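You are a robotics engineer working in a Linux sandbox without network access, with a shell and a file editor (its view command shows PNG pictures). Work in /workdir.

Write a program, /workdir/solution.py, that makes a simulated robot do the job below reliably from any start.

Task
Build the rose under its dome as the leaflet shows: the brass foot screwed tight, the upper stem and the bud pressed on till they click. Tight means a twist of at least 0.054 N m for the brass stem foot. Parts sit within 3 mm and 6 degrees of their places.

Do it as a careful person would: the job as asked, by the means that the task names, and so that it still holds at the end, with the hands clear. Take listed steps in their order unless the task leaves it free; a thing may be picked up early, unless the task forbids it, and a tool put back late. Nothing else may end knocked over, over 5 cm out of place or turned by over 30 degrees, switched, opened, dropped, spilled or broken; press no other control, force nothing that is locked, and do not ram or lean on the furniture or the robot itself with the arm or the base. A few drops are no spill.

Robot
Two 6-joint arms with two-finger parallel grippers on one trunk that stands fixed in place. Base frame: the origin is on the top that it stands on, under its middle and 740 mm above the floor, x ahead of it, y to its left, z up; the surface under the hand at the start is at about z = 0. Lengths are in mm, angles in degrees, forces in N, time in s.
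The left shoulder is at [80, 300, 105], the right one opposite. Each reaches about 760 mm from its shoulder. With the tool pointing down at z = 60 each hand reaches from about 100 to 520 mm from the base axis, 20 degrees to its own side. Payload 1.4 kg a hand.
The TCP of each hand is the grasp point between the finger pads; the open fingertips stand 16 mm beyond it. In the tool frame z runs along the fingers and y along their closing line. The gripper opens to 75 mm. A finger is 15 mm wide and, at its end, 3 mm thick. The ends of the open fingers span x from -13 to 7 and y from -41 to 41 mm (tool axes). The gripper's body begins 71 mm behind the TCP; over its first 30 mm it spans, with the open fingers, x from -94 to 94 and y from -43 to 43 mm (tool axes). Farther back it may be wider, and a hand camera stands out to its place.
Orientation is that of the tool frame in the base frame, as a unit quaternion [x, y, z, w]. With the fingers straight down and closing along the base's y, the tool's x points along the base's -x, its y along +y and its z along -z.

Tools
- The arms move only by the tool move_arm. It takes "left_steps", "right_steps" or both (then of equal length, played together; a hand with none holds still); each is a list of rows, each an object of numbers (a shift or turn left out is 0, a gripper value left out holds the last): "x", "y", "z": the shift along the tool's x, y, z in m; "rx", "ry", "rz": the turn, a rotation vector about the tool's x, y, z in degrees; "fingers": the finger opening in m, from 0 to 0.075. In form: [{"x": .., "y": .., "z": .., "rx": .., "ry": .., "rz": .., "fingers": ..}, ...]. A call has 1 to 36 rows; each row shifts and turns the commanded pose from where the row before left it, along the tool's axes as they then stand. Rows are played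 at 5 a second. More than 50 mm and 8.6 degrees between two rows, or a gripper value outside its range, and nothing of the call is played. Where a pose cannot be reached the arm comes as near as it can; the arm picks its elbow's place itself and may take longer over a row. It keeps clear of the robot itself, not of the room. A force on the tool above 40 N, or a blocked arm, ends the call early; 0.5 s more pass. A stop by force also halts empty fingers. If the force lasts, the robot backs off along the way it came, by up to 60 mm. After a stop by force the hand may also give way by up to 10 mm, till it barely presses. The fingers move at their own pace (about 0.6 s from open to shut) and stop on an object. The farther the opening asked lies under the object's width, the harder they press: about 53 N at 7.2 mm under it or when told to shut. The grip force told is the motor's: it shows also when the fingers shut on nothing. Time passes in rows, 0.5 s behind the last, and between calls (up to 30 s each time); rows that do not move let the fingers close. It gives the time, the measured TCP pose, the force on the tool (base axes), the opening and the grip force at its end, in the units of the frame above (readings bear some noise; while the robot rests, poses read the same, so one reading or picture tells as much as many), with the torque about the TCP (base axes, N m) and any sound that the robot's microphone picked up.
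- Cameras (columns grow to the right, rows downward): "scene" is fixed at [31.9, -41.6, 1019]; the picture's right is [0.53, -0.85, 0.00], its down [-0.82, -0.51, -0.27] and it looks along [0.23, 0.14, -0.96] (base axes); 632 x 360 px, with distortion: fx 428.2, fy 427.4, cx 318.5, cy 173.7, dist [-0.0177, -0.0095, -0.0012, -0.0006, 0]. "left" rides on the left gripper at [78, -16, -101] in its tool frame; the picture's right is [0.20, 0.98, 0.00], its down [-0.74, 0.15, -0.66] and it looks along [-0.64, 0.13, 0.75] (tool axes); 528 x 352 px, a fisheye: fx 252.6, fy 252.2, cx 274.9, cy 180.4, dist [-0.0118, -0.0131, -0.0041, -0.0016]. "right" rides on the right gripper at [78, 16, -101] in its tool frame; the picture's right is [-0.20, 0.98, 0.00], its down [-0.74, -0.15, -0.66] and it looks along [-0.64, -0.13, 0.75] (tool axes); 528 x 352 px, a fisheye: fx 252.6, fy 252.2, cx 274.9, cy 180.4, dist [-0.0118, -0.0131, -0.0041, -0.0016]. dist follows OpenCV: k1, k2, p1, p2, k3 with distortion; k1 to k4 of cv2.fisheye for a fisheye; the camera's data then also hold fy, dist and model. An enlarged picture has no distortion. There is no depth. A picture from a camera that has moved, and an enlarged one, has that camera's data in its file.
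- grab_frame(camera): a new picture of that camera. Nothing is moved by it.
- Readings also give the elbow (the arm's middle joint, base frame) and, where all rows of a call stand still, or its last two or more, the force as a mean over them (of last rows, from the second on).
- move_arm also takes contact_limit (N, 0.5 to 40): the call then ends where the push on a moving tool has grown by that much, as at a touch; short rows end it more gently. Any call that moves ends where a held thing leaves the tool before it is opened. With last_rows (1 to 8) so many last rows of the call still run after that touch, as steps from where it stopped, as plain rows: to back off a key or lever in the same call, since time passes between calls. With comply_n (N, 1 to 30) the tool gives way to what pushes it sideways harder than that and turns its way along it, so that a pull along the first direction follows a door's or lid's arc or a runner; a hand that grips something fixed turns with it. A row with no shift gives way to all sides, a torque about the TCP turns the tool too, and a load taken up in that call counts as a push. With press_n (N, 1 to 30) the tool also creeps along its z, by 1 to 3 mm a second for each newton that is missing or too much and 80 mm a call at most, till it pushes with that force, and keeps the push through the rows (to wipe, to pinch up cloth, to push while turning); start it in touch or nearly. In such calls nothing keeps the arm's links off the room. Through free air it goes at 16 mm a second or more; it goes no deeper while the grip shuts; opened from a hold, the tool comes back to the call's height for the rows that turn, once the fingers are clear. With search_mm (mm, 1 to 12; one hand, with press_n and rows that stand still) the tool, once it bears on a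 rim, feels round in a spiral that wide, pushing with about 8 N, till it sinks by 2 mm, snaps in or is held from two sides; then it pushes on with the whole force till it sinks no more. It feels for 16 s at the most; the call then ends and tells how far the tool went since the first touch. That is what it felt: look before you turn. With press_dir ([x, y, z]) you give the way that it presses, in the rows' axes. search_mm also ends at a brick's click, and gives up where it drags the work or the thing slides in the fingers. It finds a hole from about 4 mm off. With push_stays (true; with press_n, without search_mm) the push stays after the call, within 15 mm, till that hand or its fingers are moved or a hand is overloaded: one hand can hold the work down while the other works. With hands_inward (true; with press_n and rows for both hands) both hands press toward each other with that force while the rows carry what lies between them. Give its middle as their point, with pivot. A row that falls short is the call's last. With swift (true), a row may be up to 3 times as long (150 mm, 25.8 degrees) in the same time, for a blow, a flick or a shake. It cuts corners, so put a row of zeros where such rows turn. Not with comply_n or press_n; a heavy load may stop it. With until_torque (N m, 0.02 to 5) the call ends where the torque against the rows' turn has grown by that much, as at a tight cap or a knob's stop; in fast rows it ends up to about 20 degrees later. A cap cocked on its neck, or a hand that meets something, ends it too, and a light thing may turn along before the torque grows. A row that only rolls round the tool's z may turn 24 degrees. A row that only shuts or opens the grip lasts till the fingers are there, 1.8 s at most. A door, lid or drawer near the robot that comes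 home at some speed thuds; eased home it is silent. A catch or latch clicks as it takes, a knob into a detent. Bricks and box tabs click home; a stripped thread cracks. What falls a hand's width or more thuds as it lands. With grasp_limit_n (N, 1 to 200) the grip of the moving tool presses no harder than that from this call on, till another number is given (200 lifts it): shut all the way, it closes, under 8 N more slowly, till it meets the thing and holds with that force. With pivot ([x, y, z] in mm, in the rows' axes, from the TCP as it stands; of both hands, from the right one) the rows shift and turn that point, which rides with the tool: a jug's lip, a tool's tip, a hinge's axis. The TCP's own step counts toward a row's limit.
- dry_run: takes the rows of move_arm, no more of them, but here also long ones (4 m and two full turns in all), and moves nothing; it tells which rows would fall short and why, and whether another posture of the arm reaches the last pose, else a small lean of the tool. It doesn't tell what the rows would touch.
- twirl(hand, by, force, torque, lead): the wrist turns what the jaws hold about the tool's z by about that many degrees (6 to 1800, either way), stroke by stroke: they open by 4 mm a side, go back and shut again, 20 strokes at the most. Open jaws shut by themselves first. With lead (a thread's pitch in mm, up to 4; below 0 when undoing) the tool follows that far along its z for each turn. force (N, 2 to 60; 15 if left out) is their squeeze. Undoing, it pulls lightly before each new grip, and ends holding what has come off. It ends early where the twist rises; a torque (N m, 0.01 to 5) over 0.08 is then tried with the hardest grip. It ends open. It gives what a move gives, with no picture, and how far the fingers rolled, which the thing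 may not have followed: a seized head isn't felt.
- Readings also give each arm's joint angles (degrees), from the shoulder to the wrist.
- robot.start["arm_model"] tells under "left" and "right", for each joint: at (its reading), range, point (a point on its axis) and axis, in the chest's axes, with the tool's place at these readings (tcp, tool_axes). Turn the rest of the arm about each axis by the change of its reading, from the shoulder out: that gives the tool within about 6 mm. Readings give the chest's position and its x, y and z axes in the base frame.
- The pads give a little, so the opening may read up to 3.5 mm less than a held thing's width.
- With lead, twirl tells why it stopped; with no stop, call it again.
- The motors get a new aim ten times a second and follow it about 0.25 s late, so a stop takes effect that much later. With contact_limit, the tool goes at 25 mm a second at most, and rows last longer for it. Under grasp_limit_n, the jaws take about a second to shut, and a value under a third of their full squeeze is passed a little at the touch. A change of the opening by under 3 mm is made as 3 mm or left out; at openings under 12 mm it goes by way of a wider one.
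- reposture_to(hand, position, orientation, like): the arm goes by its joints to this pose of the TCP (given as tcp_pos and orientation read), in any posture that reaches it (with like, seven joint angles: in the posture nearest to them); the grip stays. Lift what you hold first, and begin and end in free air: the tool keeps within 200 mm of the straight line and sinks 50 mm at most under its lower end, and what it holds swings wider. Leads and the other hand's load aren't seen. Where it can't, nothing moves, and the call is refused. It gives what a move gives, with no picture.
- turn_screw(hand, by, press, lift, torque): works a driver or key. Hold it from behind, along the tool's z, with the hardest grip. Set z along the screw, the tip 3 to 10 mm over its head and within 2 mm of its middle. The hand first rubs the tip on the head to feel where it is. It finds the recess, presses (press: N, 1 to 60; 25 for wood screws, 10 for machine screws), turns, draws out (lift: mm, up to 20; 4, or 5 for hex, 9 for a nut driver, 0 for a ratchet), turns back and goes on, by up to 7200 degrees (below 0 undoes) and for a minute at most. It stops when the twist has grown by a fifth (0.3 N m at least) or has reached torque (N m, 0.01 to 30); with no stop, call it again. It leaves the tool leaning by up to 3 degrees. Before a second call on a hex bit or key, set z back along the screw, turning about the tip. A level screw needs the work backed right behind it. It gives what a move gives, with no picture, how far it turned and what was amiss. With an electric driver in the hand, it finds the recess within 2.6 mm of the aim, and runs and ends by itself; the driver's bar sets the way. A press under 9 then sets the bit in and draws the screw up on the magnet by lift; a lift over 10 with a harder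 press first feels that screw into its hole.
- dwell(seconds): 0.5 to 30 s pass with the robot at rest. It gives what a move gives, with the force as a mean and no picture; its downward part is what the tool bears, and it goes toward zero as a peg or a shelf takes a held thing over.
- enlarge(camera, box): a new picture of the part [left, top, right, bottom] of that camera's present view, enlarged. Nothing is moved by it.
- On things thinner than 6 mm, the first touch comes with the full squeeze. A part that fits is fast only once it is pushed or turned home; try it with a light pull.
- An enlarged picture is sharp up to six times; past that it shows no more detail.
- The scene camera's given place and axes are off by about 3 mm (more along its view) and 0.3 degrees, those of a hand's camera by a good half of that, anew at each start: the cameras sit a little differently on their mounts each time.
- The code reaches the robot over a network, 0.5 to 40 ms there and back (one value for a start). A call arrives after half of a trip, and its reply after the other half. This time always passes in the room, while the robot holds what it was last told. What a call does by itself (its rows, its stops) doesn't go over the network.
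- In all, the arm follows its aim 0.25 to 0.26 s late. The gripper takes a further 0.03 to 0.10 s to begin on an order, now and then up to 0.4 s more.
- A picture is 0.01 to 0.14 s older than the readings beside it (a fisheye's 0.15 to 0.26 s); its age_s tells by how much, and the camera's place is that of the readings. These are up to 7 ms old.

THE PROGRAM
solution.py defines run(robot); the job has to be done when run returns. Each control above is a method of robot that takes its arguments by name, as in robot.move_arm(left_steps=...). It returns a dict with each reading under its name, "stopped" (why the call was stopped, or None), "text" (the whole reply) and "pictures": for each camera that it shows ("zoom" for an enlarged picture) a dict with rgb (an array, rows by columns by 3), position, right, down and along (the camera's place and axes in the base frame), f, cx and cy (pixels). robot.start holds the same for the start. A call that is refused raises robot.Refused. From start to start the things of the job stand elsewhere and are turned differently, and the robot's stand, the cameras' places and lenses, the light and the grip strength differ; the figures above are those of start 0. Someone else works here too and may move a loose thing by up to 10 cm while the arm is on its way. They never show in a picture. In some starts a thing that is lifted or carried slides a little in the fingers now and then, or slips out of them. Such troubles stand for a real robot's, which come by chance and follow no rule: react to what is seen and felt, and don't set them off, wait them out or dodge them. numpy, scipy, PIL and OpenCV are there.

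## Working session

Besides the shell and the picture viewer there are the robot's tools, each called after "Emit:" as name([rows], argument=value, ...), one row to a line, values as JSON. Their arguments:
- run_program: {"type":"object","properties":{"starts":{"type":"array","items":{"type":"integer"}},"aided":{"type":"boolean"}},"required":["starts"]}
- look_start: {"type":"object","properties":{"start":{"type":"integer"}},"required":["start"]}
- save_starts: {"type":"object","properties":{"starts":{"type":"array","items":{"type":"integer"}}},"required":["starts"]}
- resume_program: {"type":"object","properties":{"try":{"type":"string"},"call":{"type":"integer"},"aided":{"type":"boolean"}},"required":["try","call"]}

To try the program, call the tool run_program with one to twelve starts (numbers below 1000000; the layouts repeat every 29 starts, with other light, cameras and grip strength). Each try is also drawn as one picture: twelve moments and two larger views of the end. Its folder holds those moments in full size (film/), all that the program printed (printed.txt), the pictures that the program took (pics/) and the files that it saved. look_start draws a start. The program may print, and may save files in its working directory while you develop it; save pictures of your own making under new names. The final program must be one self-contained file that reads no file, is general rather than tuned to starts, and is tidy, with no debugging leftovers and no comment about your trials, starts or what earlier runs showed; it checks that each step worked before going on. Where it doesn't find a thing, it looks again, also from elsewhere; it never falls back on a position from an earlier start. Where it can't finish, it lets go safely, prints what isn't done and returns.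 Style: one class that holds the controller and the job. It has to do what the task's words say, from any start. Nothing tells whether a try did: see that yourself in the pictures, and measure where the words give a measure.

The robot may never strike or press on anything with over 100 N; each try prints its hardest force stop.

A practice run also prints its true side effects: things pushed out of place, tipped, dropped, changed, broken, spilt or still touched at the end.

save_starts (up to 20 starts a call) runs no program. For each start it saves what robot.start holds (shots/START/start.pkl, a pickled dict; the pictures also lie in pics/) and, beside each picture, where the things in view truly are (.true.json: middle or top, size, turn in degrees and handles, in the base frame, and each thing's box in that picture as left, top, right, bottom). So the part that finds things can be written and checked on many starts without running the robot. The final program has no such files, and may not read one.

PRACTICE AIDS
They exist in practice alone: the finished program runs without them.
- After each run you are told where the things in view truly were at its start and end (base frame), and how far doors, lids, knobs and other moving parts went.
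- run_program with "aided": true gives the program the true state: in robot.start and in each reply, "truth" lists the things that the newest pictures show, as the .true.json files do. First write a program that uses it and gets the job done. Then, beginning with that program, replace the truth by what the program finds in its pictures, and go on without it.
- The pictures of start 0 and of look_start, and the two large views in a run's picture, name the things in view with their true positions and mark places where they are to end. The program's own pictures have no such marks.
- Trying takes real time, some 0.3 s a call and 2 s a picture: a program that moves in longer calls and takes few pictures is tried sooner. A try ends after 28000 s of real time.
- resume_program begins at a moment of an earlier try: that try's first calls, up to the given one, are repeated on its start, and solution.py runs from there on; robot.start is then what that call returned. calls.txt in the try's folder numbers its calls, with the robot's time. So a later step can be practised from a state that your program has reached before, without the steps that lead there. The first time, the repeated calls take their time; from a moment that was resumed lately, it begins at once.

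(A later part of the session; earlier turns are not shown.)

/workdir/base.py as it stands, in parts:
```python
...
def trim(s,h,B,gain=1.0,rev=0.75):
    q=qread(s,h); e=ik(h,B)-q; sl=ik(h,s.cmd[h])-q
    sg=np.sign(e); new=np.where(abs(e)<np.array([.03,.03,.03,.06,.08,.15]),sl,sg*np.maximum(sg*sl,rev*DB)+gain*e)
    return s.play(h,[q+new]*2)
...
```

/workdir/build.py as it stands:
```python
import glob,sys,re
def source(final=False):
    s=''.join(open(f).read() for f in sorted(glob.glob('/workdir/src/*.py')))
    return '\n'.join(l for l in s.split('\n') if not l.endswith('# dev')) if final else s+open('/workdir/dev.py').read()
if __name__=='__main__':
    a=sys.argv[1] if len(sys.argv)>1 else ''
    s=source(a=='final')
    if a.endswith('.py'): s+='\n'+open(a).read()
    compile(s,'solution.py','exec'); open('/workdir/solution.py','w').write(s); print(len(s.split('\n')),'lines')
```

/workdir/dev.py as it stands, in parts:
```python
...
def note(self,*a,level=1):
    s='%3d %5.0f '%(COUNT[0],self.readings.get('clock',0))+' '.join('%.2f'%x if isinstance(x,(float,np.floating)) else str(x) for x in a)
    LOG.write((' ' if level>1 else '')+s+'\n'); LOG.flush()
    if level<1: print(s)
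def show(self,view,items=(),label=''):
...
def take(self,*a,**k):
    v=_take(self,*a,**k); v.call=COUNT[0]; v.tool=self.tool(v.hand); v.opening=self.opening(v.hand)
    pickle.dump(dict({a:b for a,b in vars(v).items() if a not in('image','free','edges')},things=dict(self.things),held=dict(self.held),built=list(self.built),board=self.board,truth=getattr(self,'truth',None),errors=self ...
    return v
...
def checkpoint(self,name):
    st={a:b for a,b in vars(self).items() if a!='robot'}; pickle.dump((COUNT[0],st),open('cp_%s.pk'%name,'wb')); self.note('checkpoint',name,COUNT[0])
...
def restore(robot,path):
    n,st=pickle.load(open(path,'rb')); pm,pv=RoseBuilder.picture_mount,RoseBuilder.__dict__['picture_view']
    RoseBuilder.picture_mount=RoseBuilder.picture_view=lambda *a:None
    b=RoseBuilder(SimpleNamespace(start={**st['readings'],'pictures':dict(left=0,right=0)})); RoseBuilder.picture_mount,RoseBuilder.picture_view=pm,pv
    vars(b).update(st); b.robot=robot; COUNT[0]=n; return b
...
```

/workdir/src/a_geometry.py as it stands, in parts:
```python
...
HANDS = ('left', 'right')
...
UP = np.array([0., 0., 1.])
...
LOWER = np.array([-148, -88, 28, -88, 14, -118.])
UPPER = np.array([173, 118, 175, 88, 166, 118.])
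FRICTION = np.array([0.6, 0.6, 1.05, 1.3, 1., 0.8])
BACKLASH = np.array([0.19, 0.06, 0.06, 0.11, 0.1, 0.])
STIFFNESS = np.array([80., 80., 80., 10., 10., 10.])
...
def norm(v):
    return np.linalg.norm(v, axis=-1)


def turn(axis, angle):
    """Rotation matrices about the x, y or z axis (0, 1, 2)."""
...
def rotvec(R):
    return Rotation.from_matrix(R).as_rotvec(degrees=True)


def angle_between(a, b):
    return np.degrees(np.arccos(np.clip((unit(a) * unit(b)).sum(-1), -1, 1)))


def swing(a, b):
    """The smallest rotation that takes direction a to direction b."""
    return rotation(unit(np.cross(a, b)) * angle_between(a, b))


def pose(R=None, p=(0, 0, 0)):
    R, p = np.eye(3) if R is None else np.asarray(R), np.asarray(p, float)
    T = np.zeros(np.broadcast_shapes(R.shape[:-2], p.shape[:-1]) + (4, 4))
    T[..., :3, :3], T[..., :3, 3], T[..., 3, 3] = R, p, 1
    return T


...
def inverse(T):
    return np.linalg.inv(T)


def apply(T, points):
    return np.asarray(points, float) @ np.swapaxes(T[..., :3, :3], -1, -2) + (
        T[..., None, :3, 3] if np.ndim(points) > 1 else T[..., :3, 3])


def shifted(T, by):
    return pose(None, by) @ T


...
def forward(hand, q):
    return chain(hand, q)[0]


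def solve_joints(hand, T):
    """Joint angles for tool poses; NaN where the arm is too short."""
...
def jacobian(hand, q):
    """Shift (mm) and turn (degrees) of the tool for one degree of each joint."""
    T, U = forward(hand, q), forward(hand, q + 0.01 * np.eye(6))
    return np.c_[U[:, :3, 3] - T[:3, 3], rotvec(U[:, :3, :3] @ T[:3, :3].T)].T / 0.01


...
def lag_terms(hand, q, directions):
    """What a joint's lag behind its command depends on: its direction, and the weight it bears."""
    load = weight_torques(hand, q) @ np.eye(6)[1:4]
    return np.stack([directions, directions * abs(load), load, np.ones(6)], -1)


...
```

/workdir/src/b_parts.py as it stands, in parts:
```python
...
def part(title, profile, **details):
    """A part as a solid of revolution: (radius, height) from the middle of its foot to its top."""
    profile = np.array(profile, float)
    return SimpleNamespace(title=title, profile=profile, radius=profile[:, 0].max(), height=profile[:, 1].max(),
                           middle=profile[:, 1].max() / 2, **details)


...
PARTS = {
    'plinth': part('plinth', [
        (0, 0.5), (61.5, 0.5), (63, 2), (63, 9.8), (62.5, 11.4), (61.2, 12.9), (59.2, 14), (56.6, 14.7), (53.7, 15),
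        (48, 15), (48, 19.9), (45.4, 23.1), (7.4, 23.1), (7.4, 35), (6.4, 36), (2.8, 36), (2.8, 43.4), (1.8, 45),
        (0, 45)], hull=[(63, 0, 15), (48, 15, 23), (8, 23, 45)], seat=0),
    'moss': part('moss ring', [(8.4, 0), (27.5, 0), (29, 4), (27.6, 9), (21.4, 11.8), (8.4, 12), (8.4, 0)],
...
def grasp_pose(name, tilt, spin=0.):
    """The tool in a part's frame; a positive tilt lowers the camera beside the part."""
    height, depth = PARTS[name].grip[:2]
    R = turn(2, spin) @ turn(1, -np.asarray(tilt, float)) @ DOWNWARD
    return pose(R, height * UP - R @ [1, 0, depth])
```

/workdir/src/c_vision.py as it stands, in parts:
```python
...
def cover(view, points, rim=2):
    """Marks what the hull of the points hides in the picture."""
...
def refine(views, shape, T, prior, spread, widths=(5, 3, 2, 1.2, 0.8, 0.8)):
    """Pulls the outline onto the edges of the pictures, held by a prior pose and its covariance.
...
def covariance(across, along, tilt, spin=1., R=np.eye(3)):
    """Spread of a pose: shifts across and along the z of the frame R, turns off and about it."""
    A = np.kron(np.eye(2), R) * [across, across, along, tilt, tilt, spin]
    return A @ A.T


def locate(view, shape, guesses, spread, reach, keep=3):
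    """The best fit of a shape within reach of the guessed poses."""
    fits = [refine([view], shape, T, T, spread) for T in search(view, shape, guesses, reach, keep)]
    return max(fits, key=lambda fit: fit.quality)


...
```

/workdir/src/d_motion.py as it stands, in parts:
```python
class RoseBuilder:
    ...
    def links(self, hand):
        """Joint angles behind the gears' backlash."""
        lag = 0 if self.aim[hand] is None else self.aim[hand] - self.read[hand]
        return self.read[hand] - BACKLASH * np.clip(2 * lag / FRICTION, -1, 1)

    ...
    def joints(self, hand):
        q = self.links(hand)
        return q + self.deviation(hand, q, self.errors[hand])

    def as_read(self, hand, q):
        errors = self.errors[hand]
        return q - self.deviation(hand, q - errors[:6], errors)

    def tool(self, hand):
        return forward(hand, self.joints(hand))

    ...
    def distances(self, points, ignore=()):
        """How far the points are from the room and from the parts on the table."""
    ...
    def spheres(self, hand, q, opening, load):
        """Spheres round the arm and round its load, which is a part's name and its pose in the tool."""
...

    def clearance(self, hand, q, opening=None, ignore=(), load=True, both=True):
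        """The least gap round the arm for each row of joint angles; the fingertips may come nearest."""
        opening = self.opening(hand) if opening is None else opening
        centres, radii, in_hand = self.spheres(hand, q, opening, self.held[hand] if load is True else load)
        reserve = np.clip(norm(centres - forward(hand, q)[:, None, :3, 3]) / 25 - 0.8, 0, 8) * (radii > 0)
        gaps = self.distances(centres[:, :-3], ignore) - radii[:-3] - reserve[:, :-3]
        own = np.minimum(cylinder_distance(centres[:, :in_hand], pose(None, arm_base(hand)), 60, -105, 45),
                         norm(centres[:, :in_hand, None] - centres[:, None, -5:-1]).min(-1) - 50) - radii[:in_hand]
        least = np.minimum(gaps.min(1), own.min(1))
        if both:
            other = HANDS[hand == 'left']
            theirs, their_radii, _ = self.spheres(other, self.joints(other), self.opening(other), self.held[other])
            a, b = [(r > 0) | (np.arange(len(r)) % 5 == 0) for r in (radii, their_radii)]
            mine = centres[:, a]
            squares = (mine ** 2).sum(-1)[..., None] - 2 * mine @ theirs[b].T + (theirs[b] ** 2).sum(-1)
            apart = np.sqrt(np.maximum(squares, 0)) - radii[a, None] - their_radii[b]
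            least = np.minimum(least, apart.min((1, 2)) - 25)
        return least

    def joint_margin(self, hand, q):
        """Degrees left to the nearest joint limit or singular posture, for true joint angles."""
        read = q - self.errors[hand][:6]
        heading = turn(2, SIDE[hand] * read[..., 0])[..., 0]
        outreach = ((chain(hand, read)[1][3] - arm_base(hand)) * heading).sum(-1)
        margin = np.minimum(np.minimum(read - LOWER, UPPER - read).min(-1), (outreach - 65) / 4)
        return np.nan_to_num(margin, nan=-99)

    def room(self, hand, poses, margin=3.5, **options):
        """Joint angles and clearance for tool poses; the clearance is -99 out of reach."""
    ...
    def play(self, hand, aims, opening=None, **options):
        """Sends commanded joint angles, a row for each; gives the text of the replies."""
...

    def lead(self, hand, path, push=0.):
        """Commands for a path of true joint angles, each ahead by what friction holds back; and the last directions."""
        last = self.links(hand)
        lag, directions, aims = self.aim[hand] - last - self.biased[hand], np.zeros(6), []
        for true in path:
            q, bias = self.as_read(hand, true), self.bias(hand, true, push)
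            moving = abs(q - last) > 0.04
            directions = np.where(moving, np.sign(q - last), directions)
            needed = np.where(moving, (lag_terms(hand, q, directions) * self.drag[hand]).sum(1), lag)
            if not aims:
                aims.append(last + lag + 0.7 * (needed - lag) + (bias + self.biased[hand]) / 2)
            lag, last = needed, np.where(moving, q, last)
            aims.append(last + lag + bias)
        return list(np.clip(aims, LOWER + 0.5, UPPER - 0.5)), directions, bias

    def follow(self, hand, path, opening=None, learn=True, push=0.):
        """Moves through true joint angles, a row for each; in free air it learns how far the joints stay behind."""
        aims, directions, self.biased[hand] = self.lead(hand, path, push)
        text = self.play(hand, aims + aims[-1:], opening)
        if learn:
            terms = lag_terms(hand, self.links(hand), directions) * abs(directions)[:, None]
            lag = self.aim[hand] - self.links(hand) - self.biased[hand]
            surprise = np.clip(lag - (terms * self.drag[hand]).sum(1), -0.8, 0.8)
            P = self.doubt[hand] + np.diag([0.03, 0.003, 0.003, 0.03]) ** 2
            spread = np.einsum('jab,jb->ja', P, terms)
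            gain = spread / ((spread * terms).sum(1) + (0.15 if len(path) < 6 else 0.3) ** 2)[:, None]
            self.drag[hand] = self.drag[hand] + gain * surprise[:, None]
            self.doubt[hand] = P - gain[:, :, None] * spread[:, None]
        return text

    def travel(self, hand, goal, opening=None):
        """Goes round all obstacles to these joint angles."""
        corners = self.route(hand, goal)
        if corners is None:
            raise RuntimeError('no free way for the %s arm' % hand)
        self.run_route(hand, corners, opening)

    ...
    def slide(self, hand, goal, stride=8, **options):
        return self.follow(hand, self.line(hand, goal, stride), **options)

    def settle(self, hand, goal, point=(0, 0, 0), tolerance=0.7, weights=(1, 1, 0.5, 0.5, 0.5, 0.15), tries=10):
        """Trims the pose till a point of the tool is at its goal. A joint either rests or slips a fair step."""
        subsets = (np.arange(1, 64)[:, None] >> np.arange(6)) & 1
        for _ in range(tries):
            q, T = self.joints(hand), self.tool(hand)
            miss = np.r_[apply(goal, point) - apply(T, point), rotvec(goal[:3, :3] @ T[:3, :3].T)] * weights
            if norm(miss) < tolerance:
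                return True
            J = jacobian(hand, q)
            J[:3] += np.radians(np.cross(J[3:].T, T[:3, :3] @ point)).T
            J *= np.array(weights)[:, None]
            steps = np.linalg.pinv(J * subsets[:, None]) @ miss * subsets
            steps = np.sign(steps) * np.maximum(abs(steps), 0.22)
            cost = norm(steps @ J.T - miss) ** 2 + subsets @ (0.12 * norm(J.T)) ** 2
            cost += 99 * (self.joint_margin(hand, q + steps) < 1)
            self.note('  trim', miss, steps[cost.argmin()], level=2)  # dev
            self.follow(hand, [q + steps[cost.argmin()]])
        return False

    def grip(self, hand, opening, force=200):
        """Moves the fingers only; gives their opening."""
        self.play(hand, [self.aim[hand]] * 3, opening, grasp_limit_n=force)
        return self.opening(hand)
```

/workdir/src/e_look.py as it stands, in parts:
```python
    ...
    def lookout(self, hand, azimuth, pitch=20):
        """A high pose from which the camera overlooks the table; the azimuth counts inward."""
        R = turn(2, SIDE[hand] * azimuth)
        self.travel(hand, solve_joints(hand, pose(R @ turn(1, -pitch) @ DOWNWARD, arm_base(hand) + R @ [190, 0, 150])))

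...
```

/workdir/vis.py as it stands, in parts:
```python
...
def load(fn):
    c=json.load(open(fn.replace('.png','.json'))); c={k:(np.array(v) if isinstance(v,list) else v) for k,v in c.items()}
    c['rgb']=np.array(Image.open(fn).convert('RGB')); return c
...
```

```bash
cd /workdir; cat > tmp/a.py <<'E'
import pickle,numpy as np
np.set_printoptions(precision=2,suppress=True,linewidth=220,formatter={'float':lambda v:'%5.2f'%v if abs(v)>.005 else '    .'})
M=pickle.load(open('runs/018_start9/moves.pk','rb'))
for m in M[:18]+[m for m in M if m['hand']=='right'][:36]:
    print(m['call'],m['n'],'want',np.clip(m['goal']-m['q0'],-9,9),'got',np.clip(m['links']-m['q0'],-9,9),'lag',m['aim']-m['links'])
E
python tmp/a.py
```

```text
83 16 want [ 9.00  9.00 -0.97 -9.00 -1.27 -5.06] got [ 9.00  9.00 -0.91 -9.00 -1.19 -5.16] lag [ 0.70  1.19 -1.10 -1.36 -1.05 -0.66]
84 1 want [    .     .     .     . -0.63 -1.37] got [ 0.01  0.01 -0.05 -0.19 -0.61 -1.37] lag [ 0.69  1.18 -1.05 -1.17 -1.04 -0.73]
85 1 want [    .     .     .     .  0.72  3.03] got [-0.01  0.03 -0.03 -0.05  0.69  2.83] lag [ 0.70  1.15 -1.01 -1.12  1.06  0.95]
86 1 want [    .     .     .  0.23     .     .] got [ 0.01  0.01 -0.06  0.51  0.18  0.19] lag [ 0.69  1.14 -0.95  1.04  0.87  0.76]
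87 1 want [    .     .     . -0.27     .  0.54] got [ 0.03  0.07     . -0.39  0.04  0.60] lag [ 0.66  1.07 -0.95 -1.12  0.84  0.83]
88 1 want [    .     .     .     .     . -0.22] got [    . -0.01  0.01 -0.09  0.02 -0.14] lag [ 0.66  1.08 -0.96 -1.02  0.82 -0.83]
89 1 want [    .     .     .  0.23     .     .] got [-0.01  0.02 -0.03 -0.04     . -0.18] lag [ 0.66  1.06 -0.93  1.36  0.82 -0.65]
90 1 want [    .     .     .  0.27     .  0.28] got [ 0.04 -0.05 -0.01  0.16 -0.01  0.23] lag [ 0.62  1.10 -0.92  1.34  0.83  0.91]
91 1 want [    .     .     .     .     . -0.29] got [ 0.05  0.04 -0.04  0.26 -0.01 -0.45] lag [ 0.57  1.07 -0.88  1.07  0.84 -0.63]
92 1 want [    .     .     .     .     . -0.32] got [ 0.03 -0.01 -0.01     .  0.01 -0.07] lag [ 0.54  1.07 -0.86  1.08  0.83 -0.98]
93 1 want [    .     .     .     .     . -0.44] got [ 0.01  0.01 -0.01     .  0.01 -0.50] lag [ 0.53  1.07 -0.85  1.07  0.82 -0.75]
94 2 want [-0.07 -0.11  0.88 -0.92 -0.40 -1.03] got [-0.01 -0.57  0.89 -0.77 -0.51 -1.02] lag [-0.69 -1.73  1.04 -1.33 -0.94 -0.81]
95 3 want [-0.06  0.46  0.66 -0.83  0.10 -0.02] got [ 0.03  0.28  0.74 -0.94  0.18 -0.08] lag [-0.76  1.35  0.97 -1.15  0.93 -0.73]
96 2 want [-0.08  0.19  0.59 -0.57 -0.08  0.06] got [-0.05  0.40  0.53 -0.37 -0.12  0.10] lag [-0.75  1.11  1.06 -1.41 -0.93  0.84]
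97 2 want [-0.04 -0.19  0.71 -0.87  0.04 -0.04] got [-0.10 -0.01  0.13 -0.27  0.12 -0.11] lag [-0.65 -1.96  1.61 -1.88  0.90 -0.73]
98 3 want [ 0.06 -0.16  1.23 -1.27 -0.07  0.06] got [ 0.06 -0.50  1.49 -1.40 -0.08  0.09] lag [ 0.66 -1.53  0.95 -1.32 -0.92  0.81]
99 2 want [ 0.01  0.38  0.38 -0.55  0.01 -0.03] got [ 0.02  0.10  0.80 -0.72     .  0.02] lag [ 0.64  1.49  0.72 -1.24 -0.92  0.79]
100 5 want [-0.20  0.26 -6.75  6.51  2.05  9.00] got [-0.26  0.37 -6.29  6.39  2.19  9.00] lag [-0.66  1.22 -1.55  1.39  0.81  0.79]
144 25 want [ 9.00  9.00 -9.00 -7.12  8.14  9.00] got [ 9.00  9.00 -9.00 -7.75  7.86  9.00] lag [ 0.79  1.29 -1.00 -0.63  1.27  0.98]
145 1 want [    .     .     .  0.77     .  1.03] got [    .  0.28 -0.83  1.03  0.04  0.71] lag [ 0.79  1.02 -0.17  0.83  1.23  1.20]
146 1 want [    .     .  0.31  0.01 -0.28 -0.99] got [ 0.08 -0.07  0.78  0.03 -0.13 -1.00] lag [ 0.71  1.09  0.56  0.80 -1.24 -0.99]
147 1 want [    .     . -0.47     .     .     .] got [    .  0.05 -0.09  0.06 -0.09 -0.10] lag [ 0.71  1.04 -1.34  0.73 -1.14 -0.89]
148 1 want [    .     . -0.38     .  0.26  0.88] got [ 0.06     . -0.20 -0.08  0.09  0.78] lag [ 0.65  1.05 -1.42  0.81  1.34  1.20]
149 1 want [    .     .     .     .  0.40  0.64] got [    .  0.04 -0.86  0.08  0.55  0.80] lag [ 0.65  1.00 -0.56  0.73  1.12  0.97]
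150 1 want [    .     .  0.61  0.01 -0.29 -0.99] got [ 0.02 -0.07  1.37 -0.11 -0.42 -1.20] lag [ 0.63  1.08 -0.11  0.84 -1.08 -0.78]
151 1 want [    .     . -0.68 -0.01     . -0.54] got [ 0.01  0.08 -1.18  0.07 -0.10 -0.79] lag [ 0.62  1.00 -0.82  0.77 -0.98 -0.64]
152 1 want [    .     .  0.33  0.01     . -0.32] got [ 0.01  0.01 -0.10  0.13 -0.01 -0.17] lag [ 0.61  0.98  0.65  0.64 -0.97 -0.95]
153 1 want [    .     .  0.48  0.01  0.39  1.58] got [    . -0.05  0.10 -0.09  0.33  1.17] lag [ 0.62  1.03  0.79  0.73  1.27  1.49]
154 1 want [    .     .  0.45  0.01     .     .] got [ 0.09  0.02  0.01  0.03  0.27  0.40] lag [ 0.53  1.01  0.97  0.70  1.00  1.08]
155 3 want [-0.07 -0.55  2.04 -1.34 -0.26 -0.42] got [-0.24 -1.32  2.30 -1.41 -0.37 -0.51] lag [-0.46 -1.94  0.41 -0.84 -1.03 -0.76]
156 4 want [ 0.17  0.61  0.70 -0.73  0.12  0.09] got [ 0.28  0.05  1.04 -0.80  0.28  0.40] lag [ 0.52  1.85  0.26 -0.79  1.08  0.92]
157 3 want [-0.10  0.41  0.60 -0.71 -0.16 -0.32] got [ 0.01  0.42  0.39 -0.60 -0.11 -0.30] lag [-0.58  1.75  0.71 -0.94 -1.14 -0.83]
158 2 want [-0.11 -0.14  1.12 -0.89 -0.05 -0.01] got [-0.12 -0.10  0.89 -0.61 -0.08  0.03] lag [-0.52 -2.04  0.79 -1.14 -1.08 -0.86]
159 2 want [ 0.01 -0.16  1.11 -1.04  0.03 -0.04] got [-0.04     .  0.69 -0.71  0.01 -0.01] lag [-0.48 -2.18  1.04 -1.28 -1.10 -0.85]
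160 2 want [ 0.05 -0.26  1.28 -1.09  0.01 -0.03] got [-0.04 -0.11  1.42 -1.06 -0.03 -0.03] lag [ 0.65 -2.24  0.60 -1.06 -1.07 -0.82]
161 18 want [ 1.08  0.88 -8.19  4.78 -9.00 -9.00] got [ 1.05  1.21 -8.37  4.69 -9.00 -9.00] lag [ 0.64  1.42 -0.93  0.97 -1.12 -0.74]
162 1 want [    . -0.36  0.24     .     .  0.54] got [ 0.01 -1.01  1.55 -0.15 -0.01  0.61] lag [ 0.63 -1.51 -0.61  1.12 -1.12  1.05]
163 1 want [    .  0.51 -1.09     .     . -0.22] got [ 0.06  0.16 -0.20  0.12     . -0.10] lag [ 0.57  2.04 -1.95  1.00 -1.11 -0.94]
164 1 want [    .  0.41 -0.98     .     . -0.73] got [ 0.07  0.28 -0.40  0.02  0.01 -0.43] lag [ 0.49  2.01 -2.08  0.98 -1.12 -1.16]
165 1 want [    .     . -0.49     .     . -1.11] got [ 0.01  0.25 -0.48 -0.02 -0.01 -1.06] lag [ 0.48  1.75 -1.74  1.00 -1.11 -1.01]
166 1 want [    . -0.22     .     .     . -0.22] got [-0.07 -0.09 -0.32 -0.01     . -0.25] lag [ 0.56 -2.03 -1.42  1.01 -1.11 -0.94]
167 1 want [    .     .  0.22     .     .  0.91] got [    . -0.41  0.43 -0.08 -0.02  1.02] lag [ 0.56 -1.62  0.24  1.09 -1.09  0.98]
168 1 want [    .  0.25     .  0.01     . -0.40] got [ 0.05  0.47  0.24  0.09  0.01 -0.50] lag [ 0.50  1.71     .  1.00 -1.11 -0.87]
169 1 want [    .     . -0.57     .  0.40  1.59] got [-0.01  0.09  0.04 -0.01  0.10  1.41] lag [ 0.51  1.61 -2.35  1.00  1.47  1.22]
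170 1 want [    . -0.22 -0.46 -0.01     . -1.11] got [-0.04 -0.02 -1.78  0.09  0.10 -1.10] lag [ 0.55 -2.16 -0.67  0.92  1.37 -0.94]
171 1 want [    .     .  1.08  0.02     .  0.89] got [-0.01 -0.22  1.24  0.03  0.22  0.67] lag [ 0.55 -1.94  0.20  0.89  1.16  1.32]
172 2 want [-0.05 -0.07  0.95 -0.84 -0.42 -0.19] got [-0.31 -0.02  0.24 -0.40 -0.32 -0.37] lag [-0.27 -2.11  0.99 -1.48 -1.21 -0.75]
173 4 want [ 0.26 -0.26  1.75 -1.27 -0.10  0.18] got [ 0.30 -0.39  1.61 -1.48  0.02  0.55] lag [ 0.57 -1.96  0.68 -1.07 -1.28  0.81]
174 3 want [-0.04 -0.06  1.16 -0.61 -0.12 -0.37] got [-0.03 -0.13  1.00 -0.68 -0.20 -0.15] lag [ 0.60 -1.95  0.74 -1.13 -1.13 -1.10]
175 3 want [-0.01 -0.11  1.15 -0.73  0.08 -0.22] got [ 0.01 -0.06  1.01 -0.61  0.11 -0.41] lag [ 0.58 -2.06  0.76 -1.30  1.29 -0.76]
176 2 want [-0.02 -0.21  1.09 -0.91 -0.03  0.19] got [    . -0.03  0.80 -0.69  0.07  0.12] lag [ 0.58 -2.21  0.95 -1.43  1.22  1.13]
177 2 want [-0.03 -0.33  1.21 -1.00 -0.11  0.07] got [ 0.07 -0.19  0.62 -0.56 -0.10  0.09] lag [ 0.51 -2.22  1.33 -1.70 -1.19  1.06]
178 5 want [-0.24  1.72 -8.97  6.55  1.92  9.00] got [-0.03  1.76 -9.00  6.14  2.20  9.00] lag [-0.57  1.78 -1.45  1.35  1.04  1.24]
179 1 want [    . -0.38  0.85  0.01     . -0.68] got [-0.30 -0.39  0.95  0.49  0.01 -0.71] lag [-0.27 -2.13  0.80  0.86  1.03 -0.86]
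```

```bash
cd /workdir; python - <<'E'
p='/workdir/src/d_motion.py'; s=open(p).read()
a=s.index("    def lead(self"); b=s.index("            surprise = np.clip(lag")
s=s[:a]+'''    def lead(self, hand, path, push=0.):
        """Commands for a path of true joint angles, each ahead by what friction holds back.

        The lead is built up gently before and eased afterwards, so that no joint is shaken loose or creeps on.
        Also gives the last direction of each joint, and the last bias."""
        last = self.links(hand)
        lag, directions, aims = self.aim[hand] - last - self.biased[hand], np.zeros(6), []
        for true in path:
            q, bias = self.as_read(hand, true), self.bias(hand, true, push)
            moving = abs(q - last) > 0.04
            directions = np.where(moving, np.sign(q - last), directions)
            terms = lag_terms(hand, q, directions) * self.drag[hand]
            needed = np.where(moving, terms.sum(1), lag)
            if not aims:
                aims += [self.aim[hand] + k * (needed - lag + bias - self.biased[hand]) for k in (0.4, 0.8)]
            lag, last = needed, np.where(moving, q, last)
            aims.append(last + lag + bias)
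        aims += [aims[-1] - k * terms[:, :2].sum(1) for k in (0, 0, 0, 0.2, 0.4)]
        return list(np.clip(aims, LOWER + 0.5, UPPER - 0.5)), directions, bias

    def follow(self, hand, path, opening=None, learn=True, push=0.):
        """Moves through true joint angles, a row for each; in free air it learns how far the joints stay behind."""
        aims, directions, self.biased[hand] = self.lead(hand, path, push)
        text = self.play(hand, aims, opening)
        self.resting[hand] = True
        if learn:
            terms = lag_terms(hand, self.links(hand), directions) * abs(directions)[:, None]
            lag = aims[-3] - self.links(hand) - self.biased[hand]
'''+s[b:]
a=s.index("    def settle(self"); b=s.index("    def grip(self")
s=s[:a]+'''    def trim(self, hand, goal, point, weights):
        """The weighted miss of a point of the tool, and the joint angles that mend it best.

        A joint either rests or slips a fair step, and each that slips brings its own scatter."""
        subsets = (np.arange(1, 64)[:, None] >> np.arange(6)) & 1
        q, T = self.joints(hand), self.tool(hand)
        miss = np.r_[apply(goal, point) - apply(T, point), rotvec(goal[:3, :3] @ T[:3, :3].T)] * weights
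        J = jacobian(hand, q)
        J[:3] += np.radians(np.cross(J[3:].T, T[:3, :3] @ point)).T
        J *= np.array(weights)[:, None]
        steps = np.linalg.pinv(J * subsets[:, None]) @ miss * subsets
        steps = np.sign(steps) * np.maximum(abs(steps), 0.12) * subsets
        cost = norm(steps @ J.T - miss) ** 2 + subsets @ (SCATTER * norm(J.T)) ** 2
        cost += 99 * (self.joint_margin(hand, q + steps) < 1)
        return norm(miss), q + steps[cost.argmin()]

    def settle(self, hand, goal, point=(0, 0, 16), weights=(2, 2, 0.7, 0.7, 0.7, 0.15), tries=8):
        """Trims the pose till the weighted miss is under one."""
        for _ in range(tries):
            miss, q = self.trim(hand, goal, point, weights)
            if miss < 1:
                return True
            self.follow(hand, np.linspace(self.joints(hand), q, 3)[1:])
        return False

'''+s[b:]
open(p,'w').write(s)
p='/workdir/src/a_geometry.py'; s=open(p).read()
s=s.replace("BACKLASH = ","SCATTER = np.array([0.1, 0.25, 0.25, 0.14, 0.1, 0.12])\nBACKLASH = ")
open(p,'w').write(s)
E
cat > x4.py <<'E'
def run(robot):
    b=restore(robot,'/workdir/runs/013_start9/cp_cal.pk'); rng=np.random.default_rng(1); W=(2,2,.7,.7,.7,.15); P=np.array([0,0,16.])
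    try:
        for h in HANDS:
            for k in range(4):
                spin=np.arange(-180,180,10.); T=shifted(b.things['plinth'],[0,0,85+8*k])@grasp_pose('moss',12,spin)
                q,gap=b.room(h,T,margin=6); ok=np.flatnonzero(gap>15); i=rng.choice(ok)
                b.travel(h,q[i]); e0=apply(b.tool(h),P)-apply(T[i],P); c=COUNT[0]
                r=b.settle(h,T[i]); e1=apply(b.tool(h),P)-apply(T[i],P); n=COUNT[0]-c
                es=[]
                for j in range(1,7):
                    G=shifted(T[i],[0,0,-3*j]); b.follow(h,np.linspace(b.joints(h),b.trim(h,G,P,W)[1],4)[1:]); es.append(apply(b.tool(h),P)-apply(G,P))
                b.note(h,spin[i],'travel',e0,'settle',r,n,e1,'steps',np.round(np.array(es).T,1).tolist(),level=0)
            b.note(b.drag[h].T,level=0); b.lookout(h,0,30)
    except Exception: traceback.print_exc(file=sys.stdout)
E
python build.py x4.py
```

```text
1051 lines
```

Emit:
resume_program(try="013_start9", call=82)

```text
start 9: the program ran to its end; ended at 437 s after 80 calls; force stops 0; side effects: none; picture: runs/019_start9/film.png
truly, at the start (base frame, mm): round plinth middle [310.0, 50.0, 32.0], turned -90.0 degrees; moss ring middle [269.0, 157.0, 15.0], turned -178.0 degrees; leaf trio middle [240.0, 292.0, 16.0], turned -165.0 degrees; petal cup middle [416.0, 207.0, 23.0], turned 75.0 degrees; clear dome middle [412.0, -85.0, 100.0], turned -90.0 degrees; brass stem foot middle [292.0, -71.0, 16.0], turned 132.0 degrees; upper stem middle [234.0, -138.0, 17.0], turned -164.0 degrees; inner bud middle [334.0, 282.0, 29.0], turned -89.0 degrees; rose dome board middle [340.0, 50.0, 9.0], turned -90.0 degrees; rose dome leaflet middle [607.0, 55.0, 133.0], turned -91.0 degrees; kraft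 stock box middle [688.0, 404.0, 23.0], turned -88.0 degrees; kraft stock box middle [688.0, 496.0, 23.0], turned -94.0 degrees; kraft stock box middle [688.0, 588.0, 23.0], turned -87.0 degrees
truly, at the end (base frame, mm): round plinth middle [310.0, 50.0, 32.0], turned -90.0 degrees; moss ring middle [269.0, 157.0, 15.0], turned -178.0 degrees; leaf trio middle [240.0, 292.0, 16.0], turned -165.0 degrees; petal cup middle [416.0, 207.0, 23.0], turned 75.0 degrees; clear dome middle [412.0, -85.0, 100.0], turned -90.0 degrees; brass stem foot middle [292.0, -71.0, 16.0], turned 132.0 degrees; upper stem middle [234.0, -138.0, 17.0], turned -164.0 degrees; inner bud middle [334.0, 282.0, 29.0], turned -89.0 degrees; rose dome board middle [340.0, 50.0, 9.0], turned -90.0 degrees
 91   239 left -50.00 travel [-3.6   4.62 -4.23] settle True 2 [-0.26  0.14 -0.58] steps [[-0.1, -0.3, -0.1, -0.2, -0.8, -0.2], [0.1, -0.1, 0.4, -0.1, -0.4, -0.0], [1.5, 0.4, 0.3, -0.4, 0.1, 2.7]]
100   262 left -40.00 travel [-1.61  0.77 -2.11] settle True 2 [0.18 0.32 0.14] steps [[0.1, 0.2, 0.8, 0.8, 0.4, 0.5], [-0.2, -0.1, 0.1, -0.4, -0.3, -0.2], [0.2, 0.7, -0.1, 2.5, -0.3, 1.6]]
109   287 left 10.00 travel [-1.86  0.27 -0.31] settle True 2 [ 0.01 -0.21  0.39] steps [[0.0, 0.5, 0.2, 0.4, 0.2, 0.0], [-0.2, 0.3, -0.3, -0.2, 0.1, -0.1], [-0.9, 0.6, -0.4, 2.1, 1.2, -1.5]]
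117   308 left 40.00 travel [-0.94  0.86 -0.13] settle True 1 [ 0.09 -0.31  0.09] steps [[0.0, 0.0, 0.5, 0.2, 0.3, 0.5], [-0.5, -0.4, -0.5, -0.3, -0.0, 0.0], [1.0, 0.6, -0.2, 0.3, -0.3, 2.5]]
117   308 [[ 0.73  0.55  1.07  1.41  1.06  0.8 ]
 [ 0.    0.14 -0.01 -0.    0.    0.  ]
 [ 0.   -0.02 -0.06 -0.    0.    0.  ]
 [-0.02  0.16 -0.15 -0.05  0.08 -0.12]]
127   342 right 0.00 travel [-0.41 -1.25  0.97] settle True 2 [-0.03  0.01 -0.61] steps [[-0.0, -0.1, -0.1, -0.0, 0.3, -0.2], [0.0, 0.3, 0.0, 0.4, 1.0, 0.4], [-2.4, 0.8, 1.8, -0.6, 2.7, -0.6]]
142   379 right 20.00 travel [1.45 0.78 7.56] settle False 8 [-0.44  0.61 -0.94] steps [[0.2, 0.1, 0.4, -0.1, 0.2, 0.6], [-0.1, 0.2, 0.3, 0.1, 0.3, 0.1], [1.6, -2.3, 0.8, -0.4, 2.3, 3.7]]
150   402 right 80.00 travel [ 1.32 -1.43  2.93] settle True 1 [-0.05  0.05  0.74] steps [[-0.1, -0.2, 1.3, 0.4, -0.0, 0.0], [0.5, 0.4, 0.6, -0.7, 0.4, 0.4], [-1.2, 1.9, 2.3, -0.7, -0.8, -1.3]]
161   429 right 70.00 travel [1.53 0.84 5.71] settle True 4 [ 0.18  0.02 -0.49] steps [[-0.2, -0.5, -0.5, 0.3, -0.2, 0.3], [-1.9, 0.5, 0.5, -0.2, 0.0, -0.3], [-1.4, 1.5, 1.2, -1.2, 1.7, 2.4]]
161   429 [[ 0.75  0.52  0.92  0.89  1.23  1.  ]
 [ 0.    0.13 -0.   -0.    0.    0.  ]
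 [ 0.   -0.02  0.   -0.    0.    0.  ]
 [ 0.05  0.06  0.18 -0.12  0.    0.41]]
```

```bash
cd /workdir; cat > tmp/a.py <<'E'
import pickle,numpy as np
np.set_printoptions(precision=2,suppress=True,linewidth=220,formatter={'float':lambda v:'%5.2f'%v if abs(v)>.005 else '    .'})
M=pickle.load(open('runs/019_start9/moves.pk','rb'))
for m in M:
    if m['n']>4 or 127<m['call']<143: print(m['call'],m['n'],'want',np.clip(m['goal']-m['q0'],-9,9),'miss',m['links']-m['goal'],'lag',m['aim']-m['links'])
E
python tmp/a.py
```

```text
83 16 want [ 9.00  9.00  0.17 -9.00 -1.27 -5.06] miss [-0.19 -0.22  1.21  0.07 -0.16 -0.15] lag [ 0.55  0.73 -0.61 -0.85 -0.41 -0.29]
92 6 want [-0.23 -1.76 -2.96  2.91  3.05  9.00] miss [ 0.10  0.04  0.42 -0.03  0.05  0.13] lag [-0.49 -1.08 -1.01  0.80  0.52  0.28]
101 14 want [-0.76 -1.81 -3.34  7.47  9.00  9.00] miss [ 0.07 -0.22  0.35 -0.02 -0.21 -0.07] lag [-0.49 -0.82 -1.12  0.77  0.76  0.52]
110 9 want [-0.26 -2.09 -3.58  8.07  2.01  9.00] miss [ 0.04 -0.33  0.46 -0.16  0.07 -0.01] lag [-0.48 -0.67 -1.37  0.92  0.62  0.39]
118 21 want [-9.00 -9.00  9.00  0.16 -9.00 -9.00] miss [-0.79  0.17 -0.46  0.18 -0.61 -0.67] lag [ 0.33 -0.44  0.66  0.60  0.05  0.07]
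119 25 want [ 9.00  9.00 -9.00 -6.65  9.00  9.00] miss [-0.19 -0.67  0.90 -0.48 -0.33 -0.18] lag [ 0.55  1.23 -1.53 -0.26  0.93  0.66]
128 7 want [ 0.30 -2.74 -1.41 -0.81 -2.37 -9.00] miss [-0.08 -0.75 -0.47  0.02  0.03  0.02] lag [ 0.50 -1.14 -0.53 -0.62 -0.65 -0.53]
129 2 want [    .  1.03     .  0.01 -0.94 -3.64] miss [ 0.06  0.30 -0.17  0.08  0.20 -0.12] lag [ 0.43  0.64 -0.36 -0.72 -0.82 -0.39]
130 2 want [    .     .     .     .     .  0.19] miss [ 0.08 -0.06  0.07 -0.07 -0.03 -0.11] lag [ 0.36  0.70 -0.42 -0.64 -0.79  0.74]
131 2 want [    .     .     .     .     . -0.68] miss [-0.01  0.04 -0.04 -0.01 -0.02 -0.09] lag [ 0.37  0.66 -0.39 -0.63 -0.77 -0.38]
132 2 want [    .     .     .     .     . -0.12] miss [ 0.01  0.01 -0.01 -0.01     .  0.12] lag [ 0.36  0.65 -0.38 -0.62 -0.77 -0.57]
133 2 want [    .     .     .     .     . -0.16] miss [-0.05  0.04 -0.08  0.01  0.01  0.15] lag [ 0.41  0.61 -0.30 -0.63 -0.78 -0.62]
134 2 want [    .     .     .     . -0.41 -1.29] miss [-0.10 -0.01     .  0.01  0.13 -0.33] lag [ 0.51  0.62 -0.30 -0.65 -0.83 -0.18]
135 2 want [    .     .     .     . -0.31  0.53] miss [ 0.07  0.03 -0.13  0.08  0.10 -0.12] lag [ 0.44  0.59 -0.17 -0.73 -0.85  0.80]
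136 2 want [    .     .     .     .     . -0.18] miss [ 0.09 -0.05  0.10 -0.10  0.01  0.06] lag [ 0.35  0.64 -0.26 -0.62 -0.86 -0.49]
137 3 want [    .  0.26     .  0.01     . -0.89] miss [-0.04 -0.20 -0.01     .  0.01     .] lag [ 0.38  1.05 -0.25 -0.62 -0.87 -0.44]
138 3 want [    .  0.61     .  0.01     .  0.34] miss [-0.01  0.42 -0.13  0.07 -0.02 -0.01] lag [ 0.39  0.53 -0.12 -0.70 -0.84  0.72]
139 3 want [    .     .     .     .     . -0.12] miss [-0.01  0.01 -0.04 -0.04  0.02  0.01] lag [ 0.40  0.53 -0.08 -0.66 -0.86 -0.41]
140 3 want [    .  0.49     .  0.01     .     .] miss [ 0.03  0.02  0.12 -0.02 -0.01 -0.01] lag [ 0.36  0.79 -0.20 -0.65 -0.85 -0.40]
141 3 want [    .  0.31     .  0.01     .     .] miss [-0.02 -0.26     . -0.07     . -0.01] lag [ 0.38  1.06 -0.20 -0.58 -0.85 -0.39]
142 3 want [    .  0.67     .  0.01     .     .] miss [-0.05 -0.56  0.18 -0.19 -0.01     .] lag [ 0.43  1.45 -0.38 -0.40 -0.85 -0.38]
143 14 want [ 0.89 -1.98 -1.82  1.35 -9.00 -9.00] miss [-0.20 -0.37 -0.05  0.11  0.09 -0.11] lag [ 0.63 -0.99 -0.79  0.58 -0.87 -0.33]
162 28 want [-9.00 -9.00  9.00 -0.45  3.84  9.00] miss [-1.27  0.91 -0.32 -0.68 -0.27 -0.34] lag [ 0.87 -1.26  1.06  0.04  1.01  1.35]
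```

```bash
cd /workdir; python - <<'E'
p='/workdir/src/d_motion.py'; s=open(p).read()
a=s.index("    def clearance(self"); b=s.index("        own = np.minimum(")
s=s[:a]+'''    def clearance(self, hand, q, opening=None, ignore=(), load=True, both=True, guided=False):
        """The least gap round the arm for each row of joint angles. Fingertips guided by sight need less."""
        opening = self.opening(hand) if opening is None else opening
        centres, radii, in_hand = self.spheres(hand, q, opening, self.held[hand] if load is True else load)
        centres, radii = centres[:, :-3], radii[:-3] if False else radii
'''.replace("        centres, radii = centres[:, :-3], radii[:-3] if False else radii\n","")+'''        away = norm(centres[:, :-3] - forward(hand, q)[:, None, :3, 3])
        gaps = self.distances(centres[:, :-3], ignore) - radii[:-3] - np.clip(away / 25 - 4, 0, 8)
        if guided:
            gaps *= np.interp(away, [25, 60, 140], [10, 3, 1.5])
'''+s[b:]
open(p,'w').write(s)
p='/workdir/src/b_parts.py'; s=open(p).read()
s+='''

def assembly(names):
    """The plinth with these parts on it, as one solid."""
    pieces = [PARTS[name].profile + [0, PARTS[name].seat] for name in ['plinth', *names]]
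    a, b = np.concatenate([p[:-1] for p in pieces]), np.concatenate([p[1:] for p in pieces])
    levels = np.unique(a[:, 1].round(3))
    heights = (levels[:, None] + [-1e-3, 1e-3]).ravel()
    t = (heights[:, None] - a[:, 1]) / (b[:, 1] - a[:, 1] + 1e-9)
    radii = np.where((t >= 0) & (t <= 1), a[:, 0] + t * (b[:, 0] - a[:, 0]), 0).max(1)
    outer = np.c_[radii, np.repeat(levels, 2)].astype(np.float32)
    return part('plinth', cv2.approxPolyDP(outer, 0.08, False)[:, 0])
'''
open(p,'w').write(s)
E
cat > src/f_handle.py <<'E'

    # ---- Measuring parts ----

    def mask_part(self, view, name, T):
        for radius, bottom, top in PARTS[name].hull:
            ring = (radius + 1) * turn(2, np.arange(16) * 22.5)[:, :, 0]
            cover(view, apply(T, np.r_[ring + bottom * UP, ring + top * UP]))

    def close_up(self, hand, name, T, reach):
        shape = PARTS[name]
        return self.take(hand, apply(T, [0, 0, shape.middle]), np.hypot(shape.radius, shape.middle) + reach)

    def measure(self, hand, name, reach=8):
        """Looks at a loose part once more from where the hand is; gives the quality of the fit."""
        T = self.things[name]
        view = self.close_up(hand, name, T, reach + 4)
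        fit = locate(view, PARTS[name], [T], covariance(reach, 1.5, 1.5, 4), reach)
        self.show(view, [(PARTS[name], fit.pose)], '%s %.2f' % (name, fit.quality))  # dev
        self.note('measure', name, fit.quality, fit.pose[:3, 3], fit.pose[:3, 2], 'shift', fit.pose[:3, 3] - T[:3, 3])  # dev
        self.things[name] = fit.pose
        return fit.quality

    def measure_load(self, hand, slack=1.):
        """Fits the part in the hand; gives the picture."""
        name, grasp = self.held[hand]
        tool = self.tool(hand)
        view = self.close_up(hand, name, tool @ grasp, 14)
        tool = self.tool(hand)
        A = np.kron(np.eye(2), tool[:3, :3]) * [3, 1, 3, 1.5, 6, 1.5] * slack
        fit = locate(view, PARTS[name], [tool @ grasp], A @ A.T, 5 * slack)
        self.show(view, [(PARTS[name], fit.pose)], 'held %s %.2f' % (name, fit.quality))  # dev
        self.held[hand] = name, inverse(tool) @ fit.pose
        self.note('load', name, fit.quality, self.held[hand][1][:3, 3], self.held[hand][1][:3, 2], 'shift', self.held[hand][1][:3, 3] - grasp[:3, 3])  # dev
        return view

    def set_plinth(self, T):
        for name in ['plinth', *self.built]:
            self.things[name] = T @ pose(None, [0, 0, PARTS[name].seat])

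    def measure_plinth(self, hand, close=(), reach=6):
        """Fits the plinth with what is built on it, past the part in the hand."""
        shape, T = assembly(self.built), self.things['plinth']
        views = [self.take(hand, apply(T, [0, 0, 25]), 72 + reach), *close]
        if self.held[hand]:
            for view in views:
                self.mask_part(view, self.held[hand][0], self.tool(hand) @ self.held[hand][1])
        level, spread = pose(None, T[:3, 3]), covariance(reach, 3, 0.4)
        fit = locate(views[0], shape, [level], spread, reach)
        fit = refine(views, shape, fit.pose, shifted(level, fit.pose[:3, 3] - T[:3, 3]), spread, (4, 2.5, 1.5, 1))
        for view in views: self.show(view, [(shape, fit.pose)], 'base %.2f' % fit.quality)  # dev
        self.note('base', fit.quality, fit.pose[:3, 3], fit.pose[:3, 2], 'shift', fit.pose[:3, 3] - T[:3, 3])  # dev
        self.set_plinth(fit.pose)
        return fit.quality

    # ---- Taking and placing ----

    def rate(self, hand, poses, lifts, **options):
        """How roomy each tool pose is, on its way up as well; below zero it can't be taken."""
        score = np.full(len(poses), 99.)
        for lift in lifts:
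            live = np.flatnonzero(score > 0)
            q, gap = self.room(hand, shifted(poses[live], lift * UP), guided=True, both=False, **options)
            spare = np.minimum(gap - 4, 2.5 * (self.joint_margin(hand, q) - 3.5))
            score[live] = np.minimum(score[live], spare)
        return np.minimum(score, 25)

    def go_to(self, hand, T):
        self.travel(hand, solve_joints(hand, T))

    def pick(self, hand, name, grasp, lift=30):
        """Takes a part; grasp is the tool's pose in the part's frame."""
        _, _, width, opening, force = PARTS[name].grip
        self.grip(hand, opening)
        self.go_to(hand, shifted(self.things[name] @ grasp, lift * UP))
        self.measure(hand, name)
        self.slide(hand, shifted(self.things[name] @ grasp, 10 * UP), 5)
        self.measure(hand, name, 3)
        self.settle(hand, shifted(self.things[name] @ grasp, 4 * UP), weights=(1.2, 1.2, 0.5, 0.5, 0.5, 0.15))
        self.settle(hand, self.things[name] @ grasp, weights=(1.2, 1.2, 1.4, 0.5, 0.5, 0.15))
        found = self.grip(hand, 0, force)
        self.note('gripped', name, found, self.readings[hand + '_gripper_force'], 'miss', self.tool(hand)[:3, 3] - (self.things[name] @ grasp)[:3, 3], level=0)  # dev
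        self.held[hand] = name, inverse(self.tool(hand)) @ self.things.pop(name)
        self.slide(hand, shifted(self.tool(hand), lift * UP), 5)
        self.measure_load(hand)

    def tool_for(self, hand, T, spun):
        """The tool pose that puts the load at T, turned about its axis as near as can be to the tool pose spun."""
        grasp = self.held[hand][1]
        R = spun[:3, :3] @ grasp[:3, :3]
        return pose(swing(R[:, 2], T[:3, 2]) @ R, T[:3, 3]) @ inverse(grasp)

    def seat(self, name, above=0.):
        return self.things['plinth'] @ pose(None, [0, 0, PARTS[name].seat + above])

    def offset(self, hand):
        """Where the load's foot is, from its seat."""
        name, grasp = self.held[hand]
        return (inverse(self.seat(name)) @ self.tool(hand) @ grasp)[:3, 3]

    def align(self, hand, spun, above):
        """Brings the load over its seat by sight."""
        name = self.held[hand][0]
        for _ in range(4):
            self.measure_plinth(hand, [self.measure_load(hand, 0.5)])
            goal, point = self.tool_for(hand, self.seat(name, above), spun), self.held[hand][1][:3, 3]
            self.note('offset', name, self.offset(hand), angle_between((self.tool(hand) @ self.held[hand][1])[:3, 2], UP), level=0)  # dev
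            if self.trim(hand, goal, point, (1.5, 1.5, 0.4, 0.6, 0.6, 0.1))[0] < 1:
                return
            self.settle(hand, goal, point, (2, 2, 0.5, 0.7, 0.7, 0.1))

    def step_down(self, hand, spun, by, push=0., aside=(0, 0)):
        """One small step of the load toward its seat; gives how far above it the load then is."""
        name, grasp = self.held[hand]
        goal = self.tool_for(hand, shifted(self.seat(name, self.offset(hand)[2] - by), [*aside, 0]), spun)
        q = self.trim(hand, goal, grasp[:3, 3], (2, 2, 1.2, 0.7, 0.7, 0.1))[1]
        text = self.follow(hand, np.linspace(self.joints(hand), q, 4)[1:], learn=False, push=push)
        self.note('  down', name, 'push', push, self.offset(hand), 'ft', self.readings[hand + '_ft_force'], 'w', self.opening(hand), level=0)  # dev
        return self.offset(hand)[2]

    def let_go(self, hand, opening, lift=30):
        name, grasp = self.held[hand]
        self.things[name] = self.tool(hand) @ grasp
        self.grip(hand, opening)
        self.held[hand] = None
        self.slide(hand, shifted(self.tool(hand), lift * UP), 5)
E
cat > x5.py <<'E'
SPINS=np.arange(-180,180,7.5)
def best(b,h,name,T,tilt,lifts,spins=SPINS,**o):
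    G=grasp_pose(name,tilt,spins); s=b.rate(h,T@G,lifts,opening=PARTS[name].grip[3],load=None,**o)
    q=solve_joints(h,T@G); k=np.nanargmax(s-.03*abs(q[:,5])); print(name,h,'spin',spins[k],'score',s[k],q[k]); return G[k]
def run(robot):
    b=restore(robot,'/workdir/runs/013_start9/cp_cal.pk'); h='left'
    try:
        n='moss'; G=best(b,h,n,b.things[n],0,(0,30),ignore=[n]); b.pick(h,n,G)
        S=b.seat(n)@best(b,h,n,b.seat(n),0,(0,40)); b.go_to(h,b.tool_for(h,b.seat(n,36),S)); b.align(h,S,28)
        for k in range(14):
            if b.step_down(h,S,3)<1: break
        b.let_go(h,70); b.built.append(n); b.measure_plinth(h); b.lookout(h,0,30); b.checkpoint('moss')
    except Exception: traceback.print_exc(file=sys.stdout)
E
python build.py x5.py
```

```text
1188 lines
```

Emit:
resume_program(try="013_start9", call=82)

```text
start 9: the program ran to its end; ended at 356 s after 66 calls; force stops 0; side effects: none; picture: runs/020_start9/film.png
truly, at the start (base frame, mm): round plinth middle [310.0, 50.0, 32.0], turned -90.0 degrees; moss ring middle [269.0, 157.0, 15.0], turned -178.0 degrees; leaf trio middle [240.0, 292.0, 16.0], turned -165.0 degrees; petal cup middle [416.0, 207.0, 23.0], turned 75.0 degrees; clear dome middle [412.0, -85.0, 100.0], turned -90.0 degrees; brass stem foot middle [292.0, -71.0, 16.0], turned 132.0 degrees; upper stem middle [234.0, -138.0, 17.0], turned -164.0 degrees; inner bud middle [334.0, 282.0, 29.0], turned -89.0 degrees; rose dome board middle [340.0, 50.0, 9.0], turned -90.0 degrees; rose dome leaflet middle [607.0, 55.0, 133.0], turned -91.0 degrees; kraft stock box middle [688.0, 404.0, 23.0], turned -88.0 degrees; kraft stock box middle [688.0, 496.0, 23.0], turned -94.0 degrees; kraft stock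 box middle [688.0, 588.0, 23.0], turned -87.0 degrees
truly, at the end (base frame, mm): round plinth middle [310.0, 50.0, 32.0], turned -90.0 degrees; moss ring middle [310.0, 50.0, 38.0], turned 169.0 degrees; leaf trio middle [240.0, 292.0, 16.0], turned -165.0 degrees; petal cup middle [416.0, 207.0, 23.0], turned 75.0 degrees; clear dome middle [412.0, -85.0, 100.0], turned -90.0 degrees; brass stem foot middle [292.0, -71.0, 16.0], turned 132.0 degrees; upper stem middle [234.0, -138.0, 17.0], turned -164.0 degrees; inner bud middle [334.0, 282.0, 29.0], turned -89.0 degrees; rose dome board middle [340.0, 50.0, 9.0], turned -90.0 degrees
moss left spin -37.5 score 15.360967256934394 [ 34.85   9.86 116.44  53.7   90.    -2.65]
 91   233 gripped moss 56.00 6.60 miss [ 0.19 -0.34  0.2 ]
moss left spin -45.0 score 16.006332832164574 [44.35 29.29 84.46 66.25 90.   -0.65]
 96   243 offset moss [ 0.54 -0.32 35.85] 0.35
106   262 offset moss [-0.29  0.48 28.71] 1.77
116   281 offset moss [ 0.21 -0.13 29.16] 1.76
126   300 offset moss [ 0.83  0.19 28.99] 1.73
135   322   down moss push 0.00 [-0.21  0.3  26.5 ] ft [-1.2, 1.3, 1.3] w 56.00
136   325   down moss push 0.00 [-0.08  0.71 22.82] ft [-3.1, 3.3, -0.7] w 56.00
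137   328   down moss push 0.00 [ 0.   -0.45 19.32] ft [-1.1, 1.5, -0.3] w 56.00
138   330   down moss push 0.00 [-0.71 -0.01 15.79] ft [-3.2, 2.8, 0.1] w 56.00
139   333   down moss push 0.00 [ 0.02  1.06 13.76] ft [3.3, -3.6, 1.3] w 56.00
140   335   down moss push 0.00 [-0.81 -0.36 10.2 ] ft [-0.7, 1.4, 1.3] w 56.00
141   338   down moss push 0.00 [ 0.35 -0.21  7.27] ft [-1.9, 2.5, -0.7] w 56.00
142   340   down moss push 0.00 [-0.04 -0.03  4.18] ft [0.2, 0.7, 0.3] w 56.00
143   343   down moss push 0.00 [ 0.12 -0.06  2.05] ft [-0.4, 0.5, 0.9] w 56.00
144   345   down moss push 0.00 [-0.04 -0.14  0.08] ft [0.6, -0.5, 1.6] w 56.00
```

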